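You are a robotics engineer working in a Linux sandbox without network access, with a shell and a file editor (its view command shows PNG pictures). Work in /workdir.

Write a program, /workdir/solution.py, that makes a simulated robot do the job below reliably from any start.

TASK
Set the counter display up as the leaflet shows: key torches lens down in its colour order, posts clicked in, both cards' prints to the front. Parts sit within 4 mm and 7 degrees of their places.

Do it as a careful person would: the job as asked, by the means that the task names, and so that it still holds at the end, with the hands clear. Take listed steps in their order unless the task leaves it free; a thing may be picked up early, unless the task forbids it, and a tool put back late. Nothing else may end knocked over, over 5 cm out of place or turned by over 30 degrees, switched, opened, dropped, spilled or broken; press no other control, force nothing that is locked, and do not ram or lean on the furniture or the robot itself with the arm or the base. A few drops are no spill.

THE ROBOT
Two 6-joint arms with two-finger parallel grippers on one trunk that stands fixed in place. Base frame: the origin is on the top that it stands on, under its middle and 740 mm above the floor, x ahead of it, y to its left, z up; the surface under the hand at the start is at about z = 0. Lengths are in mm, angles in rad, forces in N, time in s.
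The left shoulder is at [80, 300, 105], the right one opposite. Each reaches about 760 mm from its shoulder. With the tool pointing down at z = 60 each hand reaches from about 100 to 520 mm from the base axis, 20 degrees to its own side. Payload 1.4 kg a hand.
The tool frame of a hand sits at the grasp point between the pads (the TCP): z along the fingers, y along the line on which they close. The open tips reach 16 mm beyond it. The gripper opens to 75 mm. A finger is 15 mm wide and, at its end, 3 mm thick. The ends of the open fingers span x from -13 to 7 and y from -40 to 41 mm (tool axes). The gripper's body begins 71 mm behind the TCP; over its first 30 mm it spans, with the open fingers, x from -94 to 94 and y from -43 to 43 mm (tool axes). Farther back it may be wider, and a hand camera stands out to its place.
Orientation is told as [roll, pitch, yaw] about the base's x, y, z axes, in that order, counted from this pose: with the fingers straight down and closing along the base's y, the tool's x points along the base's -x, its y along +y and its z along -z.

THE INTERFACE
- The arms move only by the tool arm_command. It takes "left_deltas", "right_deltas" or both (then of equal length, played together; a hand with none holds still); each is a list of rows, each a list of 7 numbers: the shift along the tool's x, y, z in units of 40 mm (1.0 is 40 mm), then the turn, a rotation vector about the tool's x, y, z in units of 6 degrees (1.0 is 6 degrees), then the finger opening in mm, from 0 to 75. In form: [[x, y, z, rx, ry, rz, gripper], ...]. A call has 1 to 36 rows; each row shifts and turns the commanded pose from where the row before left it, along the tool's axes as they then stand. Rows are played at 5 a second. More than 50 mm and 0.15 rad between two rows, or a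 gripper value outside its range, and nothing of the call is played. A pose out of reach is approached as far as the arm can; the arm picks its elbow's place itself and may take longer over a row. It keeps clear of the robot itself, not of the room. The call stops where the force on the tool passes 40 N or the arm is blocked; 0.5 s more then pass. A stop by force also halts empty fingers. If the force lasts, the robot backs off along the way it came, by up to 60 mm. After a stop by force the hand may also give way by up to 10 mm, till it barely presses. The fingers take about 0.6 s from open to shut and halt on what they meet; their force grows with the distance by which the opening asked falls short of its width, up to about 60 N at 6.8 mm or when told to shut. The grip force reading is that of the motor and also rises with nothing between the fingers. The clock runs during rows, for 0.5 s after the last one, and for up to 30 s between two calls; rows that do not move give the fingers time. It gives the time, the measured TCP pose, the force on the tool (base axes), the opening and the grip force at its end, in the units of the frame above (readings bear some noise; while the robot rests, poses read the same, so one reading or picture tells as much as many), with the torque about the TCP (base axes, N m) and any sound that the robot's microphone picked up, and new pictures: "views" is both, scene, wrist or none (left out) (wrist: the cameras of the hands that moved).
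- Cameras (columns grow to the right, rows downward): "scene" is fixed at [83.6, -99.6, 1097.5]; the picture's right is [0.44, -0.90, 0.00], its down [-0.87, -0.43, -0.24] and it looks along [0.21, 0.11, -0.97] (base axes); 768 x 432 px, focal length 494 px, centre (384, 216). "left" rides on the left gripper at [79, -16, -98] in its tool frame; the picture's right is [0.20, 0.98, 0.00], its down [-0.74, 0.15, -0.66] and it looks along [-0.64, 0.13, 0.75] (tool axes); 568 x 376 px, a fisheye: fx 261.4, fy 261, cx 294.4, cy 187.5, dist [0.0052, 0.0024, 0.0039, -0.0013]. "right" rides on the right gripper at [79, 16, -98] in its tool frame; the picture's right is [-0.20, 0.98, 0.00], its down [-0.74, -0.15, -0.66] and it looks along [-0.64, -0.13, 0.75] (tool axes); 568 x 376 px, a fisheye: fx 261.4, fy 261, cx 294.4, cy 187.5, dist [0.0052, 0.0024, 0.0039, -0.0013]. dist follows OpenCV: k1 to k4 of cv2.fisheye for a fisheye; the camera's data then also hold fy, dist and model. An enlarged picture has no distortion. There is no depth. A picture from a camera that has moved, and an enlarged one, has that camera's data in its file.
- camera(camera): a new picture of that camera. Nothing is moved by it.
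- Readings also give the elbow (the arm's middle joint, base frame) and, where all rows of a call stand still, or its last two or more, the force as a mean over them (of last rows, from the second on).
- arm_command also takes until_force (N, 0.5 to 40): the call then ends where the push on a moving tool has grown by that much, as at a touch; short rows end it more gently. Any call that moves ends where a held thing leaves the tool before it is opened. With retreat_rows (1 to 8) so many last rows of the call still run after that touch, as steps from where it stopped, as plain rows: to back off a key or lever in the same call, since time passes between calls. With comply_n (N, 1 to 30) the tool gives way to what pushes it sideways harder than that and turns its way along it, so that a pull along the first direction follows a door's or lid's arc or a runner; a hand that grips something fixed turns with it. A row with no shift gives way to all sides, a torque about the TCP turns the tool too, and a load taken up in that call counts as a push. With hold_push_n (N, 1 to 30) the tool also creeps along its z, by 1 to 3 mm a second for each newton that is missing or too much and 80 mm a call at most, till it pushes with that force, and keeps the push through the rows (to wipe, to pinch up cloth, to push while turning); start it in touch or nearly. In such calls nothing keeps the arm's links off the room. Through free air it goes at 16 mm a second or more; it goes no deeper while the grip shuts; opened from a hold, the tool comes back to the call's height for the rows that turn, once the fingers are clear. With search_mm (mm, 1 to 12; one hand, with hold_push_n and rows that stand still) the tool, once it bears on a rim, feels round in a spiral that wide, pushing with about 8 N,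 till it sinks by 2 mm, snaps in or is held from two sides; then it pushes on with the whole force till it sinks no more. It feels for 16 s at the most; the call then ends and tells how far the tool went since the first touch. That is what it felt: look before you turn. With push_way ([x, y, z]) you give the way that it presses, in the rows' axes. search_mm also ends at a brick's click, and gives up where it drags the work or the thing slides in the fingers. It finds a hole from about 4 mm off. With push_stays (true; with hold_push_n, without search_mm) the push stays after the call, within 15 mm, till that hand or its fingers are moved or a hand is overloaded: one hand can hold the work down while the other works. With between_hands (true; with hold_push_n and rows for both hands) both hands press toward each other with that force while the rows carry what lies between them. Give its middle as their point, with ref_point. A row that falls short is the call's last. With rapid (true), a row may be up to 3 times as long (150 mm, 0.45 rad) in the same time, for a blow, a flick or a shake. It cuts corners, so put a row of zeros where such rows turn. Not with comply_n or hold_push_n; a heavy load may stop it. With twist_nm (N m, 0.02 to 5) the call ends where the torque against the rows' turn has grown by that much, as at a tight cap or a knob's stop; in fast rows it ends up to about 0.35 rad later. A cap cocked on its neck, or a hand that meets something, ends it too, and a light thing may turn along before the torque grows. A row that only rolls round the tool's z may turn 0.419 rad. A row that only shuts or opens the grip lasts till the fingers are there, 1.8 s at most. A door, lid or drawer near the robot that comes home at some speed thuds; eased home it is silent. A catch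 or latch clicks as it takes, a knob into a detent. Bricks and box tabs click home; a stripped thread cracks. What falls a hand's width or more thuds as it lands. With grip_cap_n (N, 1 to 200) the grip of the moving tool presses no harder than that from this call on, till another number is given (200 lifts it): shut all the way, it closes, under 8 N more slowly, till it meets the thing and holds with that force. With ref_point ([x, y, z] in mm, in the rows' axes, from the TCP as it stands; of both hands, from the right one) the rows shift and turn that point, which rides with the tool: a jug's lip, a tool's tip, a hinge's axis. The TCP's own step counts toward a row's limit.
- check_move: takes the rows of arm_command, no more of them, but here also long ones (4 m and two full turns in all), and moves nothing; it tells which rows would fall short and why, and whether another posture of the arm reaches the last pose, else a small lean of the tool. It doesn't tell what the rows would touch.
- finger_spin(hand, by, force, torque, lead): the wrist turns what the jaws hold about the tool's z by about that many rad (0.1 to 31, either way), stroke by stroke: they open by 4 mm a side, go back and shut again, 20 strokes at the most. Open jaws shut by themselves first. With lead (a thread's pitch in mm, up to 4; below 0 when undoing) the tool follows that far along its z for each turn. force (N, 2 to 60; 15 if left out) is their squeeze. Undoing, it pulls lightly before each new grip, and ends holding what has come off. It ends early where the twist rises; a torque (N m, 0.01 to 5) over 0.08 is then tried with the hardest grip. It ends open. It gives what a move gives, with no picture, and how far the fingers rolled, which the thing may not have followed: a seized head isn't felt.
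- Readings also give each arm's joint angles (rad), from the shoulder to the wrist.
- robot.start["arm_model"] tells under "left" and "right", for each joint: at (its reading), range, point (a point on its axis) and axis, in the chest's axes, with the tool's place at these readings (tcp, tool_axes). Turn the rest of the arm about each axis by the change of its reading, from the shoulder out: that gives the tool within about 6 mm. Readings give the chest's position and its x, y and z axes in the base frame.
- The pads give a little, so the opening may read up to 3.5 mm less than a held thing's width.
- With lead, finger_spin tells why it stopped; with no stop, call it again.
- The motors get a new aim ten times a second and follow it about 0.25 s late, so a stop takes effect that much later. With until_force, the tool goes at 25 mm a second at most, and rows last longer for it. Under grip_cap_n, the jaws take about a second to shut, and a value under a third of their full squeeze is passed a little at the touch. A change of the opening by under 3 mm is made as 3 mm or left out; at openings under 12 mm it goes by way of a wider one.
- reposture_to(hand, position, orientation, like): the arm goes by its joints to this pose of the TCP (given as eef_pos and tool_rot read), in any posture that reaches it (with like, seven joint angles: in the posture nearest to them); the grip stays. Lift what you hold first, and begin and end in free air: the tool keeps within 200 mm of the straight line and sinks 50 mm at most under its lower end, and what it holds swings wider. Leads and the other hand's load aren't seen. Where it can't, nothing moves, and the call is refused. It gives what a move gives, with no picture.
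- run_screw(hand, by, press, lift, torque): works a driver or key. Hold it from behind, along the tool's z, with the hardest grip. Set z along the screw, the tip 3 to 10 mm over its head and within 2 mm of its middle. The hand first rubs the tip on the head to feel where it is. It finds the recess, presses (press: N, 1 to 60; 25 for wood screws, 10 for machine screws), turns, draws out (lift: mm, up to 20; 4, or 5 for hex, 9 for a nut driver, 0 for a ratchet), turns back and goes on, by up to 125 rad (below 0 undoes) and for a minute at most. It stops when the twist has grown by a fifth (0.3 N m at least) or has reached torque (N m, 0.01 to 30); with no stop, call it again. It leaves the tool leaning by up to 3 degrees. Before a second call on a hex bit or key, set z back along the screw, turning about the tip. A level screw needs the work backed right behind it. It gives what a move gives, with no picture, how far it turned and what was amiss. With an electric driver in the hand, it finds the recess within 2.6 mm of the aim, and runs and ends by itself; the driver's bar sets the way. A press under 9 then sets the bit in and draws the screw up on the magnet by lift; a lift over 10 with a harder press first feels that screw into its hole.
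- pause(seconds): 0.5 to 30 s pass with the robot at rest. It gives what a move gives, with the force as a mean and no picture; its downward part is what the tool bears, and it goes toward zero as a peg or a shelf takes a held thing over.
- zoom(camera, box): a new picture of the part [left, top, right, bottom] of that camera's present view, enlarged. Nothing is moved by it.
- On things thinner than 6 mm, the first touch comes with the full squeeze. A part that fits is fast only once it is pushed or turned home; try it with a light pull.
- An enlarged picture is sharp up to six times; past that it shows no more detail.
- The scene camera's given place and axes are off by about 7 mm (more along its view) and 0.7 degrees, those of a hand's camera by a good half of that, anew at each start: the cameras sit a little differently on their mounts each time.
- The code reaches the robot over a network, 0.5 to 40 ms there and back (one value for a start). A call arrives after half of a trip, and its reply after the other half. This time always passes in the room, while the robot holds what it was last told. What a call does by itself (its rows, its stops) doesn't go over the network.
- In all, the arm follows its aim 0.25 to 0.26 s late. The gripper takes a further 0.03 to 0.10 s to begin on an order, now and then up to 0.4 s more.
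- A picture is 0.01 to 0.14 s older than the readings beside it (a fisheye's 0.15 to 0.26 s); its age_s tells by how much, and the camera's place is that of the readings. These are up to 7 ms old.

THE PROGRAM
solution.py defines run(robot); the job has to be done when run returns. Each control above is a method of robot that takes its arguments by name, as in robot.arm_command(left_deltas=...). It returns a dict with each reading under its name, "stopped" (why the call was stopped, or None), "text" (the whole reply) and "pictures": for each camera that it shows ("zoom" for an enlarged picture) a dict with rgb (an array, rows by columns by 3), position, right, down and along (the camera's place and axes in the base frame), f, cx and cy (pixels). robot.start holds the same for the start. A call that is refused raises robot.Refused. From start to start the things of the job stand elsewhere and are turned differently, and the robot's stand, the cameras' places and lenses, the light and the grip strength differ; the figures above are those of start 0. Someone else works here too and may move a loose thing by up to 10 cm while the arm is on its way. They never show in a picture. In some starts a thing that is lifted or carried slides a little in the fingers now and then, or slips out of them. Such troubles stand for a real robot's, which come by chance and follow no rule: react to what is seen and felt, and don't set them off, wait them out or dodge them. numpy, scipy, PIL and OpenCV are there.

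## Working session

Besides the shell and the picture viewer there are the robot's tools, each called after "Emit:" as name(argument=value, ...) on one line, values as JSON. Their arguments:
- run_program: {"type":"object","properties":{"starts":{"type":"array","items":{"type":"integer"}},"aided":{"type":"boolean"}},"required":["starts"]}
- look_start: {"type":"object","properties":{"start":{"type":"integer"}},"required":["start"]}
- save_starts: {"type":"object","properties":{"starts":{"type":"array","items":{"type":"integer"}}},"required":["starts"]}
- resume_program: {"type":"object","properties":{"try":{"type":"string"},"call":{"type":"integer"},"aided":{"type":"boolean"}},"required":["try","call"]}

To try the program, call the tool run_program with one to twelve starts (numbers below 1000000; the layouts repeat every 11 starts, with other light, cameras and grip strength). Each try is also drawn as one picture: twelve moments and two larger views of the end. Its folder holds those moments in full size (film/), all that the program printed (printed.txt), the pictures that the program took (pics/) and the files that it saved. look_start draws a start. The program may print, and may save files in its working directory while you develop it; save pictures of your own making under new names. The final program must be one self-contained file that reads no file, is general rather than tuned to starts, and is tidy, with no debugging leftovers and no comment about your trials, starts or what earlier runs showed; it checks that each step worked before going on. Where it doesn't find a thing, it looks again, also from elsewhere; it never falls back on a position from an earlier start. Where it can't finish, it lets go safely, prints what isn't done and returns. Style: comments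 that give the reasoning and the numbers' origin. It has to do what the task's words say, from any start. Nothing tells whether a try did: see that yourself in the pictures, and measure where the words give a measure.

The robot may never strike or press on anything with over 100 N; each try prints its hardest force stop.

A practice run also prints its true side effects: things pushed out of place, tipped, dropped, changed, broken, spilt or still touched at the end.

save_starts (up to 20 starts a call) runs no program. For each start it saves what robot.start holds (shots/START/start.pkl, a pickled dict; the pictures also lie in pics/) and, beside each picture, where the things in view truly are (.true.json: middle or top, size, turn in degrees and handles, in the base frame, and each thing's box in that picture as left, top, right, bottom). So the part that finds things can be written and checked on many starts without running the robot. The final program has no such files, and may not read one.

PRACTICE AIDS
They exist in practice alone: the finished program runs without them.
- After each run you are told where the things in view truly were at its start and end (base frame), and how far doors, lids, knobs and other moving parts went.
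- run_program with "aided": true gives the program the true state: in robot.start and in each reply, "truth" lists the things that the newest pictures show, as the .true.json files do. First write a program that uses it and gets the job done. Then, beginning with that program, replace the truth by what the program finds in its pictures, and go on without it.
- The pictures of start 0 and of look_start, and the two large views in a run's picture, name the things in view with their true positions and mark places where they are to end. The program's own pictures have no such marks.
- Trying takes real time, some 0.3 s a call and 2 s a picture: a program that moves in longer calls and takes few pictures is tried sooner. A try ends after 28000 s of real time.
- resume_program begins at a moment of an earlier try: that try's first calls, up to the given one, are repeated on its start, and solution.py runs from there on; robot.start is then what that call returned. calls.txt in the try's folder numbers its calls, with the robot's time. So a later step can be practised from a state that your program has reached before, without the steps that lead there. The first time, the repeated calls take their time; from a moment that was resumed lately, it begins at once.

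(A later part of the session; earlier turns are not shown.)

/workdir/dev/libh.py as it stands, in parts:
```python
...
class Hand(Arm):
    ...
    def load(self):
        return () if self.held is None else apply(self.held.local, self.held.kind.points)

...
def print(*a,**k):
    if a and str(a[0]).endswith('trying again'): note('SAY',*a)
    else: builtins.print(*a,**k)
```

Emit:
run_program(starts=[22,23,24,25,26,27,28,29,30,31,32], aided=true)

```text
start 22: the program ran to its end; ended at 586 s after 415 calls; force stops 0; side effects: none; picture: runs/041_start22/film.png
truly, at the start (base frame, mm): display base middle [355.0, -84.0, 15.0], turned 93.0 degrees; low step middle [602.0, -240.0, 12.0], turned 94.0 degrees; key torch middle [373.0, 182.0, 11.0], turned 66.0 degrees; key torch middle [186.0, 28.0, 11.0], turned 61.0 degrees; key torch middle [480.0, 201.0, 11.0], turned 98.0 degrees; key torch middle [259.0, 244.0, 11.0], turned 87.0 degrees; tall step middle [206.0, -347.0, 24.0], turned -81.0 degrees; key torch middle [262.0, 103.0, 11.0], turned 89.0 degrees; key torch middle [394.0, 289.0, 11.0], turned 69.0 degrees; key torch middle [233.0, 332.0, 11.0], turned 88.0 degrees; key torch middle [408.0, 95.0, 11.0], turned 95.0 degrees; post cap middle [479.0, -34.0, 8.0], turned -23.0 degrees; post cap middle [181.0, 134.0, 8.0], turned -72.0 degrees; header card middle [466.0, -356.0, 36.0], turned -82.0 degrees; price card middle [415.0, -363.0, 23.0], turned -82.0 degrees; display post middle [401.0, -264.0, 84.0], turned -82.0 degrees
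truly, at the end (base frame, mm): display base middle [288.0, -100.0, 15.0], turned 12.0 degrees; low step middle [294.0, -128.0, 22.0], turned -168.0 degrees; key torch middle [373.0, 182.0, 11.0], turned 66.0 degrees; key torch middle [186.0, 28.0, 11.0], turned 61.0 degrees; key torch middle [480.0, 201.0, 11.0], turned 98.0 degrees; key torch middle [259.0, 244.0, 11.0], turned 87.0 degrees; tall step middle [284.0, -80.0, 34.0], turned 12.0 degrees; key torch middle [262.0, 103.0, 11.0], turned 89.0 degrees; key torch middle [394.0, 289.0, 11.0], turned 69.0 degrees; key torch middle [233.0, 332.0, 11.0], turned 88.0 degrees; key torch middle [408.0, 95.0, 11.0], turned 95.0 degrees; post cap middle [479.0, -34.0, 8.0], turned -23.0 degrees; post cap middle [181.0, 134.0, 8.0], turned -72.0 degrees; header card middle [276.0, -42.0, 125.0], turned 12.0 degrees; price card middle [389.0, -324.0, 6.0], turned -84.0 degrees; display post middle [178.0, -63.0, 88.0], turned 11.0 degrees
GAVE UP the price card could not be brought to its place
Not in place: green torch, purple torch, red torch, yellow torch, red torch, yellow torch, green torch, purple torch, cap, cap, price card
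real 1105 s; misses 0.4/0 0.5/0 0.0/0 0.1/0 0.5/0

start 23: the program ran to its end; ended at 828 s after 516 calls; force stops 0; side effects: none; picture: runs/041_start23/film.png
truly, at the start (base frame, mm): display base middle [362.0, -108.0, 15.0], turned 4.0 degrees; low step middle [107.0, -107.0, 12.0], turned -86.0 degrees; key torch middle [478.0, 150.0, 11.0], turned 90.0 degrees; key torch middle [186.0, 78.0, 11.0], turned 93.0 degrees; key torch middle [406.0, 331.0, 11.0], turned 71.0 degrees; key torch middle [195.0, 231.0, 11.0], turned 60.0 degrees; tall step middle [220.0, -460.0, 24.0], turned -103.0 degrees; key torch middle [290.0, 183.0, 11.0], turned 69.0 degrees; key torch middle [414.0, 254.0, 11.0], turned 75.0 degrees; key torch middle [299.0, 342.0, 11.0], turned 35.0 degrees; key torch middle [485.0, 37.0, 11.0], turned 107.0 degrees; post cap middle [480.0, 284.0, 8.0], turned 47.0 degrees; post cap middle [311.0, 57.0, 8.0], turned -121.0 degrees; header card middle [586.0, -257.0, 36.0], turned -92.0 degrees; price card middle [534.0, -256.0, 23.0], turned -92.0 degrees; display post middle [537.0, -156.0, 84.0], turned -92.0 degrees
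truly, at the end (base frame, mm): display base middle [327.0, -159.0, 15.0], turned 2.0 degrees; low step middle [329.0, -188.0, 22.0], turned 2.0 degrees; key torch middle [478.0, 150.0, 11.0], turned 90.0 degrees; key torch middle [186.0, 78.0, 11.0], turned 93.0 degrees; key torch middle [406.0, 331.0, 11.0], turned 71.0 degrees; key torch middle [195.0, 231.0, 11.0], turned 60.0 degrees; tall step middle [327.0, -138.0, 34.0], turned 2.0 degrees; key torch middle [290.0, 183.0, 11.0], turned 69.0 degrees; key torch middle [414.0, 254.0, 11.0], turned 75.0 degrees; key torch middle [299.0, 342.0, 11.0], turned 35.0 degrees; key torch middle [488.0, 40.0, 11.0], turned 110.0 degrees; post cap middle [480.0, 284.0, 8.0], turned 47.0 degrees; post cap middle [311.0, 57.0, 8.0], turned -121.0 degrees; header card middle [326.0, -99.0, 125.0], turned 2.0 degrees; price card middle [329.0, -221.0, 27.0], turned 2.0 degrees; display post middle [225.0, -103.0, 88.0], turned -178.0 degrees
Not in place: green torch, purple torch, red torch, yellow torch, red torch, yellow torch, green torch, purple torch, cap, cap
real 1488 s; misses 0.4/0 0.2/0 0.0/0 0.0/0 0.7/0 0.4/0

start 24: the program ran to its end; ended at 1373 s after 841 calls; force stops 0; side effects: none; picture: runs/041_start24/film.png
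truly, at the start (base frame, mm): display base middle [269.0, -273.0, 15.0], turned -12.0 degrees; low step middle [99.0, -493.0, 12.0], turned -46.0 degrees; key torch middle [418.0, -14.0, 11.0], turned 77.0 degrees; key torch middle [280.0, -130.0, 11.0], turned 101.0 degrees; key torch middle [384.0, 110.0, 11.0], turned 71.0 degrees; key torch middle [254.0, 39.0, 11.0], turned 77.0 degrees; tall step middle [432.0, -525.0, 24.0], turned -66.0 degrees; key torch middle [157.0, -66.0, 11.0], turned 98.0 degrees; key torch middle [407.0, 47.0, 11.0], turned 81.0 degrees; key torch middle [206.0, 118.0, 11.0], turned 95.0 degrees; key torch middle [385.0, -117.0, 11.0], turned 108.0 degrees; post cap middle [301.0, 196.0, 8.0], turned 16.0 degrees; post cap middle [452.0, 111.0, 8.0], turned 66.0 degrees; header card middle [581.0, -475.0, 36.0], turned -93.0 degrees; price card middle [529.0, -472.0, 23.0], turned -93.0 degrees; display post middle [534.0, -372.0, 84.0], turned -93.0 degrees
truly, at the end (base frame, mm): display base middle [347.0, -287.0, 15.0], turned -3.0 degrees; low step middle [346.0, -316.0, 22.0], turned 177.0 degrees; key torch middle [418.0, -14.0, 11.0], turned 77.0 degrees; key torch middle [256.0, -111.0, 11.0], turned 134.0 degrees; key torch middle [384.0, 110.0, 11.0], turned 71.0 degrees; key torch middle [254.0, 39.0, 11.0], turned 77.0 degrees; tall step middle [349.0, -266.0, 34.0], turned -3.0 degrees; key torch middle [157.0, -66.0, 11.0], turned 98.0 degrees; key torch middle [407.0, 47.0, 11.0], turned 81.0 degrees; key torch middle [394.0, -62.0, 11.0], turned -63.0 degrees; post cap middle [301.0, 196.0, 8.0], turned 16.0 degrees; post cap middle [452.0, 111.0, 8.0], turned 66.0 degrees; header card middle [583.0, -475.0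, 36.0], turned -93.0 degrees; price card middle [529.0, -472.0, 23.0], turned -93.0 degrees; display post middle [250.0, -223.0, 88.0], turned 177.0 degrees; display post middle [450.0, -233.0, 88.0], turned 177.0 degrees
GAVE UP the post could not be brought to its place
Not in place: green torch, purple torch, red torch, yellow torch, red torch, yellow torch, green torch, purple torch, post, header card, cap, cap, price card
real 2001 s; misses 0.1/1 0.4/0 0.1/0 2.0/0

start 25: the program ran to its end; ended at 1228 s after 856 calls; force stops 25, the hardest at 42 N; side effects: none; picture: runs/041_start25/film.png
truly, at the start (base frame, mm): display base middle [278.0, -273.0, 15.0], turned -54.0 degrees; low step middle [569.0, -508.0, 12.0], turned 91.0 degrees; key torch middle [384.0, -24.0, 11.0], turned 74.0 degrees; key torch middle [284.0, -87.0, 11.0], turned 84.0 degrees; key torch middle [469.0, 136.0, 11.0], turned 32.0 degrees; key torch middle [164.0, 26.0, 11.0], turned 69.0 degrees; tall step middle [171.0, -471.0, 24.0], turned -178.0 degrees; key torch middle [283.0, 18.0, 11.0], turned 61.0 degrees; key torch middle [469.0, -29.0, 11.0], turned 89.0 degrees; key torch middle [335.0, 132.0, 11.0], turned 47.0 degrees; key torch middle [406.0, -95.0, 11.0], turned 84.0 degrees; post cap middle [100.0, -105.0, 8.0], turned 120.0 degrees; post cap middle [483.0, -137.0, 8.0], turned -82.0 degrees; header card middle [463.0, -568.0, 36.0], turned -94.0 degrees; price card middle [411.0, -564.0, 23.0], turned -94.0 degrees; display post middle [418.0, -465.0, 84.0], turned -94.0 degrees
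truly, at the end (base frame, mm): display base middle [358.0, -270.0, 15.0], turned -30.0 degrees; low step middle [343.0, -296.0, 22.0], turned 150.0 degrees; key torch middle [384.0, -24.0, 11.0], turned 74.0 degrees; key torch middle [284.0, -87.0, 11.0], turned 84.0 degrees; key torch middle [469.0, 136.0, 11.0], turned 32.0 degrees; key torch middle [164.0, 26.0, 11.0], turned 69.0 degrees; tall step middle [369.0, -252.0, 34.0], turned 150.0 degrees; key torch middle [283.0, 18.0, 11.0], turned 61.0 degrees; key torch middle [469.0, -29.0, 11.0], turned 89.0 degrees; key torch middle [335.0, 132.0, 11.0], turned 47.0 degrees; key torch middle [406.0, -95.0, 11.0], turned 84.0 degrees; post cap middle [100.0, -105.0, 8.0], turned 120.0 degrees; post cap middle [483.0, -137.0, 8.0], turned -82.0 degrees; header card middle [463.0, -568.0, 36.0], turned -94.0 degrees; price card middle [411.0, -564.0, 23.0], turned -94.0 degrees; display post middle [301.0, -170.0, 88.0], turned 150.0 degrees
GAVE UP the post could not be brought to its place
Not in place: green torch, purple torch, red torch, yellow torch, red torch, yellow torch, green torch, purple torch, post, post, header card, cap, cap, price card
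real 1787 s; misses 0.9/0 0.6/0 2.0/0

start 26: the program ran to its end; ended at 1435 s after 769 calls; force stops 0; side effects: none; picture: runs/041_start26/film.png
truly, at the start (base frame, mm): display base middle [182.0, 107.0, 15.0], turned 83.0 degrees; low step middle [261.0, -107.0, 12.0], turned -20.0 degrees; key torch middle [406.0, 386.0, 11.0], turned 75.0 degrees; key torch middle [382.0, 200.0, 11.0], turned 82.0 degrees; key torch middle [401.0, 516.0, 11.0], turned 63.0 degrees; key torch middle [194.0, 345.0, 11.0], turned 71.0 degrees; tall step middle [398.0, 60.0, 24.0], turned -158.0 degrees; key torch middle [287.0, 396.0, 11.0], turned 92.0 degrees; key torch middle [385.0, 448.0, 11.0], turned 81.0 degrees; key torch middle [206.0, 487.0, 11.0], turned 75.0 degrees; key torch middle [403.0, 316.0, 11.0], turned 59.0 degrees; post cap middle [572.0, 38.0, 8.0], turned 120.0 degrees; post cap middle [233.0, 570.0, 8.0], turned 64.0 degrees; header card middle [489.0, -168.0, 36.0], turned -90.0 degrees; price card middle [437.0, -169.0, 23.0], turned -90.0 degrees; display post middle [437.0, -69.0, 84.0], turned -90.0 degrees
truly, at the end (base frame, mm): display base middle [215.0, -24.0, 15.0], turned -89.0 degrees; low step middle [186.0, -25.0, 22.0], turned -89.0 degrees; key torch middle [406.0, 386.0, 11.0], turned 75.0 degrees; key torch middle [382.0, 200.0, 11.0], turned 82.0 degrees; key torch middle [401.0, 516.0, 11.0], turned 63.0 degrees; key torch middle [194.0, 345.0, 11.0], turned 71.0 degrees; tall step middle [236.0, -24.0, 34.0], turned -89.0 degrees; key torch middle [287.0, 396.0, 11.0], turned 92.0 degrees; key torch middle [385.0, 448.0, 11.0], turned 81.0 degrees; key torch middle [206.0, 487.0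, 11.0], turned 75.0 degrees; key torch middle [403.0, 316.0, 11.0], turned 59.0 degrees; post cap middle [572.0, 38.0, 8.0], turned 120.0 degrees; post cap middle [233.0, 570.0, 8.0], turned 64.0 degrees; header card middle [274.0, -24.0, 125.0], turned -89.0 degrees; price card middle [435.0, -168.0, 23.0], turned -90.0 degrees; display post middle [273.0, 76.0, 88.0], turned -89.0 degrees
GAVE UP the price card could not be brought to its place
Not in place: green torch, purple torch, red torch, yellow torch, red torch, yellow torch, green torch, purple torch, cap, cap, price card
real 2325 s; misses 0.4/0 0.3/0 0.1/0 0.0/0 0.4/0

start 27: the program ran to its end; ended at 502 s after 317 calls; force stops 0; side effects: none; picture: runs/041_start27/film.png
truly, at the start (base frame, mm): display base middle [261.0, -278.0, 15.0], turned -126.0 degrees; low step middle [145.0, -503.0, 12.0], turned -33.0 degrees; key torch middle [413.0, -17.0, 11.0], turned 75.0 degrees; key torch middle [303.0, -100.0, 11.0], turned 79.0 degrees; key torch middle [411.0, 154.0, 11.0], turned 48.0 degrees; key torch middle [285.0, 48.0, 11.0], turned 81.0 degrees; tall step middle [347.0, -541.0, 24.0], turned -97.0 degrees; key torch middle [291.0, -27.0, 11.0], turned 76.0 degrees; key torch middle [372.0, 81.0, 11.0], turned 79.0 degrees; key torch middle [187.0, 67.0, 11.0], turned 61.0 degrees; key torch middle [399.0, -101.0, 11.0], turned 74.0 degrees; post cap middle [440.0, -253.0, 8.0], turned -86.0 degrees; post cap middle [122.0, -89.0, 8.0], turned 95.0 degrees; header card middle [534.0, -541.0, 36.0], turned -61.0 degrees; price card middle [488.0, -566.0, 23.0], turned -61.0 degrees; display post middle [440.0, -478.0, 84.0], turned -61.0 degrees
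truly, at the end (base frame, mm): display base middle [289.0, -345.0, 15.0], turned -38.0 degrees; low step middle [272.0, -368.0, 22.0], turned 142.0 degrees; key torch middle [413.0, -17.0, 11.0], turned 75.0 degrees; key torch middle [303.0, -100.0, 11.0], turned 79.0 degrees; key torch middle [411.0, 154.0, 11.0], turned 48.0 degrees; key torch middle [285.0, 48.0, 11.0], turned 81.0 degrees; tall step middle [303.0, -329.0, 34.0], turned -38.0 degrees; key torch middle [291.0, -27.0, 11.0], turned 76.0 degrees; key torch middle [372.0, 81.0, 11.0], turned 79.0 degrees; key torch middle [187.0, 67.0, 11.0], turned 61.0 degrees; key torch middle [399.0, -101.0, 11.0], turned 74.0 degrees; post cap middle [440.0, -253.0, 8.0], turned -86.0 degrees; post cap middle [122.0, -89.0, 8.0], turned 95.0 degrees; header card middle [534.0, -541.0, 36.0], turned -61.0 degrees; price card middle [488.0, -566.0, 23.0], turned -61.0 degrees; display post middle [247.0, -237.0, 88.0], turned -38.0 degrees
GAVE UP the post could not be brought to its place
Not in place: green torch, purple torch, red torch, yellow torch, red torch, yellow torch, green torch, purple torch, post, header card, cap, cap, price card
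real 1103 s; misses 0.2/0 0.5/0 0.0/0

start 28: the program ran to its end; ended at 1235 s after 674 calls; force stops 0; side effects: none; picture: runs/041_start28/film.png
truly, at the start (base frame, mm): display base middle [358.0, -270.0, 15.0], turned 164.0 degrees; low step middle [138.0, -498.0, 12.0], turned 130.0 degrees; key torch middle [369.0, -13.0, 11.0], turned 83.0 degrees; key torch middle [281.0, -110.0, 11.0], turned 71.0 degrees; key torch middle [408.0, 148.0, 11.0], turned 96.0 degrees; key torch middle [225.0, 41.0, 11.0], turned 81.0 degrees; tall step middle [349.0, -521.0, 24.0], turned 68.0 degrees; key torch middle [264.0, -33.0, 11.0], turned 84.0 degrees; key torch middle [468.0, 13.0, 11.0], turned 98.0 degrees; key torch middle [337.0, 68.0, 11.0], turned 74.0 degrees; key torch middle [385.0, -118.0, 11.0], turned 102.0 degrees; post cap middle [129.0, -225.0, 8.0], turned 156.0 degrees; post cap middle [383.0, 246.0, 8.0], turned 77.0 degrees; header card middle [539.0, -538.0, 36.0], turned -103.0 degrees; price card middle [489.0, -526.0, 23.0], turned -103.0 degrees; display post middle [512.0, -429.0, 84.0], turned -103.0 degrees
truly, at the end (base frame, mm): display base middle [342.0, -293.0, 15.0], turned -163.0 degrees; low step middle [334.0, -265.0, 22.0], turned -163.0 degrees; key torch middle [369.0, -13.0, 11.0], turned 83.0 degrees; key torch middle [281.0, -110.0, 11.0], turned 71.0 degrees; key torch middle [408.0, 148.0, 11.0], turned 96.0 degrees; key torch middle [225.0, 41.0, 11.0], turned 81.0 degrees; tall step middle [348.0, -313.0, 34.0], turned -163.0 degrees; key torch middle [264.0, -33.0, 11.0], turned 84.0 degrees; key torch middle [468.0, 13.0, 11.0], turned 98.0 degrees; key torch middle [337.0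, 68.0, 11.0], turned 74.0 degrees; key torch middle [385.0, -118.0, 11.0], turned 102.0 degrees; post cap middle [129.0, -225.0, 8.0], turned 156.0 degrees; post cap middle [383.0, 246.0, 8.0], turned 77.0 degrees; header card middle [360.0, -349.0, 125.0], turned -163.0 degrees; price card middle [323.0, -233.0, 27.0], turned -163.0 degrees; display post middle [455.0, -320.0, 88.0], turned 17.0 degrees
Not in place: green torch, purple torch, red torch, yellow torch, red torch, yellow torch, green torch, purple torch, cap, cap
real 2161 s; misses 0.5/0 0.3/0 0.0/0 0.1/0 0.5/1 0.6/0

start 29: the program ran to its end; ended at 209 s after 127 calls; force stops 0; side effects: none; picture: runs/041_start29/film.png
truly, at the start (base frame, mm): display base middle [270.0, -238.0, 15.0], turned -92.0 degrees; low step middle [29.0, -484.0, 12.0], turned -54.0 degrees; key torch middle [421.0, -8.0, 11.0], turned 89.0 degrees; key torch middle [123.0, -103.0, 11.0], turned 96.0 degrees; key torch middle [422.0, 186.0, 11.0], turned 89.0 degrees; key torch middle [127.0, 22.0, 11.0], turned 112.0 degrees; tall step middle [275.0, -489.0, 24.0], turned -68.0 degrees; key torch middle [240.0, 1.0, 11.0], turned 89.0 degrees; key torch middle [328.0, 139.0, 11.0], turned 46.0 degrees; key torch middle [165.0, 196.0, 11.0], turned 96.0 degrees; key torch middle [327.0, -55.0, 11.0], turned 54.0 degrees; post cap middle [437.0, 74.0, 8.0], turned 68.0 degrees; post cap middle [451.0, -163.0, 8.0], turned 35.0 degrees; header card middle [480.0, -438.0, 36.0], turned -116.0 degrees; price card middle [433.0, -415.0, 23.0], turned -116.0 degrees; display post middle [478.0, -326.0, 84.0], turned -116.0 degrees
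truly, at the end (base frame, mm): display base middle [270.0, -238.0, 15.0], turned -92.0 degrees; low step middle [29.0, -484.0, 12.0], turned -54.0 degrees; key torch middle [421.0, -8.0, 11.0], turned 89.0 degrees; key torch middle [123.0, -103.0, 11.0], turned 96.0 degrees; key torch middle [422.0, 186.0, 11.0], turned 89.0 degrees; key torch middle [127.0, 22.0, 11.0], turned 112.0 degrees; tall step middle [275.0, -489.0, 24.0], turned -68.0 degrees; key torch middle [240.0, 1.0, 11.0], turned 89.0 degrees; key torch middle [328.0, 139.0, 11.0], turned 46.0 degrees; key torch middle [165.0, 196.0, 11.0], turned 96.0 degrees; key torch middle [327.0, -55.0, 11.0], turned 54.0 degrees; post cap middle [437.0, 74.0, 8.0], turned 68.0 degrees; post cap middle [451.0, -163.0, 8.0], turned 35.0 degrees; header card middle [480.0, -438.0, 36.0], turned -116.0 degrees; price card middle [434.0, -415.0, 23.0], turned -116.0 degrees; display post middle [478.0, -326.0, 84.0], turned -116.0 degrees
Stopped: not found: leaflet.
Not in place: all parts
real 413 s; misses

start 30: the program ran to its end; ended at 2064 s after 1225 calls; force stops 6, the hardest at 41 N; side effects: none; picture: runs/041_start30/film.png
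truly, at the start (base frame, mm): display base middle [288.0, -79.0, 15.0], turned 169.0 degrees; low step middle [171.0, -371.0, 12.0], turned -87.0 degrees; key torch middle [361.0, 180.0, 11.0], turned 81.0 degrees; key torch middle [122.0, 70.0, 11.0], turned 46.0 degrees; key torch middle [324.0, 327.0, 11.0], turned 65.0 degrees; key torch middle [163.0, 242.0, 11.0], turned 75.0 degrees; tall step middle [244.0, -401.0, 24.0], turned 88.0 degrees; key torch middle [229.0, 96.0, 11.0], turned 97.0 degrees; key torch middle [443.0, 155.0, 11.0], turned 82.0 degrees; key torch middle [226.0, 346.0, 11.0], turned 59.0 degrees; key torch middle [318.0, 58.0, 11.0], turned 95.0 degrees; post cap middle [384.0, 255.0, 8.0], turned 169.0 degrees; post cap middle [426.0, 62.0, 8.0], turned 149.0 degrees; header card middle [421.0, -399.0, 36.0], turned -114.0 degrees; price card middle [373.0, -378.0, 23.0], turned -114.0 degrees; display post middle [414.0, -286.0, 84.0], turned -114.0 degrees
truly, at the end (base frame, mm): display base middle [373.0, -154.0, 15.0], turned -138.0 degrees; low step middle [353.0, -133.0, 22.0], turned 42.0 degrees; key torch middle [361.0, 180.0, 11.0], turned 81.0 degrees; key torch middle [122.0, 70.0, 11.0], turned 46.0 degrees; key torch middle [324.0, 327.0, 11.0], turned 65.0 degrees; key torch middle [163.0, 242.0, 11.0], turned 75.0 degrees; tall step middle [386.0, -170.0, 34.0], turned -138.0 degrees; key torch middle [229.0, 96.0, 11.0], turned 97.0 degrees; key torch middle [443.0, 155.0, 11.0], turned 82.0 degrees; key torch middle [226.0, 346.0, 11.0], turned 59.0 degrees; key torch middle [318.0, 58.0, 11.0], turned 96.0 degrees; post cap middle [384.0, 255.0, 8.0], turned 169.0 degrees; post cap middle [426.0, 62.0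, 8.0], turned 149.0 degrees; header card middle [423.0, -400.0, 36.0], turned -114.0 degrees; price card middle [371.0, -378.0, 23.0], turned -114.0 degrees; display post middle [487.0, -131.0, 88.0], turned 41.0 degrees
GAVE UP the post could not be brought to its place
Not in place: green torch, purple torch, red torch, yellow torch, red torch, yellow torch, green torch, purple torch, post, header card, cap, cap, price card
real 2894 s; misses 1.1/1 1.1/0 1.3/1 2.0/0

start 31: the program ran to its end; ended at 924 s after 631 calls; force stops 1, the hardest at 40 N; side effects: none; picture: runs/041_start31/film.png
truly, at the start (base frame, mm): display base middle [385.0, 217.0, 15.0], turned -85.0 degrees; low step middle [140.0, 146.0, 12.0], turned -152.0 degrees; key torch middle [380.0, 482.0, 11.0], turned 66.0 degrees; key torch middle [240.0, 392.0, 11.0], turned 104.0 degrees; key torch middle [409.0, 624.0, 11.0], turned 107.0 degrees; key torch middle [277.0, 543.0, 11.0], turned 80.0 degrees; tall step middle [239.0, -143.0, 24.0], turned -40.0 degrees; key torch middle [238.0, 472.0, 11.0], turned 96.0 degrees; key torch middle [380.0, 548.0, 11.0], turned 79.0 degrees; key torch middle [309.0, 652.0, 11.0], turned 91.0 degrees; key torch middle [363.0, 409.0, 11.0], turned 86.0 degrees; post cap middle [209.0, 313.0, 8.0], turned 92.0 degrees; post cap middle [220.0, 607.0, 8.0], turned 128.0 degrees; header card middle [521.0, -47.0, 36.0], turned -70.0 degrees; price card middle [472.0, -65.0, 23.0], turned -70.0 degrees; display post middle [437.0, 29.0, 84.0], turned -70.0 degrees
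truly, at the end (base frame, mm): display base middle [257.0, -55.0, 15.0], turned -98.0 degrees; low step middle [229.0, -50.0, 22.0], turned 82.0 degrees; key torch middle [380.0, 482.0, 11.0], turned 66.0 degrees; key torch middle [240.0, 392.0, 11.0], turned 104.0 degrees; key torch middle [409.0, 624.0, 11.0], turned 107.0 degrees; key torch middle [277.0, 543.0, 11.0], turned 80.0 degrees; tall step middle [278.0, -58.0, 34.0], turned 82.0 degrees; key torch middle [238.0, 472.0, 11.0], turned 96.0 degrees; key torch middle [380.0, 548.0, 11.0], turned 79.0 degrees; key torch middle [309.0, 652.0, 11.0], turned 91.0 degrees; key torch middle [363.0, 409.0, 11.0], turned 86.0 degrees; post cap middle [209.0, 313.0, 8.0], turned 92.0 degrees; post cap middle [220.0, 607.0, 8.0], turned 128.0 degrees; header card middle [520.0, -47.0, 36.0], turned -70.0 degrees; price card middle [472.0, -65.0, 23.0], turned -70.0 degrees; display post middle [330.0, 36.0, 88.0], turned -98.0 degrees
GAVE UP the post could not be brought to its place
Not in place: green torch, purple torch, red torch, yellow torch, red torch, yellow torch, green torch, purple torch, post, header card, cap, cap, price card
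real 1609 s; misses 0.2/0 1.2/1 0.3/1 2.0/0

start 32: the program ran to its end; ended at 1032 s after 641 calls; force stops 0; side effects: cd ticket is still touched; picture: runs/041_start32/film.png
truly, at the start (base frame, mm): display base middle [340.0, -273.0, 15.0], turned 27.0 degrees; low step middle [80.0, -477.0, 12.0], turned 159.0 degrees; key torch middle [389.0, -13.0, 11.0], turned 79.0 degrees; key torch middle [265.0, -100.0, 11.0], turned 69.0 degrees; key torch middle [413.0, 156.0, 11.0], turned 100.0 degrees; key torch middle [287.0, 39.0, 11.0], turned 77.0 degrees; tall step middle [355.0, -537.0, 24.0], turned -116.0 degrees; key torch middle [269.0, -25.0, 11.0], turned 73.0 degrees; key torch middle [447.0, 64.0, 11.0], turned 77.0 degrees; key torch middle [280.0, 107.0, 11.0], turned 77.0 degrees; key torch middle [401.0, -106.0, 11.0], turned 89.0 degrees; post cap middle [151.0, 85.0, 8.0], turned 50.0 degrees; post cap middle [153.0, -76.0, 8.0], turned 133.0 degrees; header card middle [610.0, -525.0, 36.0], turned -109.0 degrees; price card middle [561.0, -508.0, 23.0], turned -109.0 degrees; display post middle [593.0, -414.0, 84.0], turned -109.0 degrees
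truly, at the end (base frame, mm): display base middle [373.0, -296.0, 15.0], turned -19.0 degrees; low step middle [364.0, -323.0, 22.0], turned -19.0 degrees; key torch middle [389.0, -13.0, 11.0], turned 79.0 degrees; key torch middle [265.0, -100.0, 11.0], turned 69.0 degrees; key torch middle [413.0, 156.0, 11.0], turned 100.0 degrees; key torch middle [287.0, 39.0, 11.0], turned 77.0 degrees; tall step middle [381.0, -276.0, 34.0], turned 161.0 degrees; key torch middle [269.0, -25.0, 11.0], turned 73.0 degrees; key torch middle [447.0, 64.0, 11.0], turned 77.0 degrees; key torch middle [280.0, 107.0, 11.0], turned 77.0 degrees; key torch middle [401.0, -106.0, 11.0], turned 89.0 degrees; post cap middle [151.0, 85.0, 8.0], turned 50.0 degrees; header card middle [392.0, -240.0, 125.0], turned -19.0 degrees; price card middle [251.0, -303.0, 253.0], turned 2.0 degrees; display post middle [298.0, -207.0, 88.0], turned 161.0 degrees; display post middle [487.0, -273.0, 88.0], turned 161.0 degrees
GAVE UP the price card could not be brought to its place
Stopped: the rack is not back in its place.
Not in place: green torch, purple torch, red torch, yellow torch, red torch, yellow torch, green torch, purple torch, cap, cap, price card
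real 1891 s; misses 0.3/0 0.5/0 0.0/0 0.1/0 0.2/0
```

```bash
cd /workdir; grep "leaflet\|SAY\|TROUBLE" runs/041_start29/log.txt | cut -c1-150 | head -30; ls runs/041_start29/look | wc -l; python3 - <<'E'
import cv2,glob
f=sorted(glob.glob('/workdir/runs/041_start29/pics/*scene*.png'));print(f[:3])
import pickle
s=pickle.load(open('/workdir/runs/041_start29/start.pkl','rb'))
import numpy as np
a=s['pictures']['scene']['rgb'];b=s['pictures']['left']['rgb'];c=s['pictures']['right']['rgb']
im=np.zeros((432+376,1136,3),np.uint8);im[:432,:768]=a;im[432:,:568]=b;im[432:,568:]=c
cv2.imwrite('/workdir/dev/v.png',im[:,:,::-1])
E
```

```text
[28 c39 158s]   rec left leaflet [537. 775.  37.] False  
[34 c48 185s]   rec left leaflet [540. 789.  37.] False  
[40 c55 211s]   rec scene leaflet [ 524. -133.   37.] False  
[43 c59 221s]   rec left leaflet [547. 794.  37.] False  
[48 c65 254s]   rec scene leaflet [ 520. -132.   37.] False  
[55 c76 299s]   rec scene leaflet [ 521. -131.   37.] False  
[57 c78 301s]   rec scene leaflet [ 520. -131.   37.] False  
[67 c91 321s]   rec scene leaflet [ 521. -132.   37.] False  
[76 c103 340s]   rec scene leaflet [ 521. -131.   37.] False  
[85 c115 357s]   rec scene leaflet [ 521. -131.   37.] False  
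[87 c117 359s]   rec scene leaflet [ 521. -131.   37.] False  
[93 c125 410s] < survey TROUBLE not found: leaflet
[93 c127 413s] leaflet False (597 838 0 | 0 0 -130) 
46
['/workdir/runs/041_start29/pics/000_scene.png']
```

View /workdir/dev/v.png

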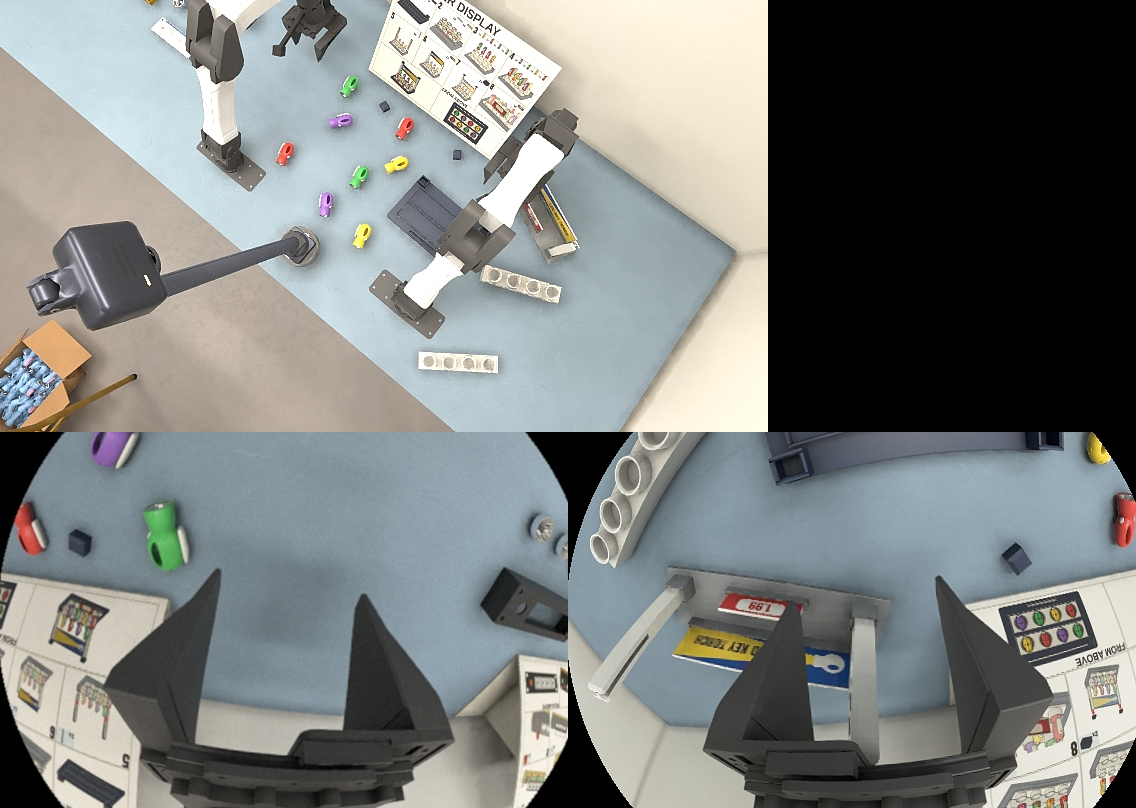

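```bash
cd /workdir; ls; wc -l src/*.py; ls runs | tail -30
```

```text
dev
keep
log.txt
look
old
pics
runs
shots
solution.py
src
src_w6
src_w7
start0
tmp
    12 src/_head.py
   184 src/a_geom.py
   105 src/b_belief.py
   203 src/c_arm.py
   276 src/d_parts.py
   303 src/e_fit.py
   231 src/f_find.py
   256 src/g_hand.py
   319 src/h_cell.py
   184 src/i_plan.py
   420 src/j_skill.py
   220 src/k_job.py
  2713 total
039_start0
039_start1
039_start10
039_start2
039_start3
039_start4
039_start5
039_start6
039_start7
039_start8
039_start9
040_start11
040_start12
040_start13
040_start14
040_start16
040_start17
040_start18
040_start21
041_start22
041_start23
041_start24
041_start25
041_start26
041_start27
041_start28
041_start29
041_start30
041_start31
041_start32
```

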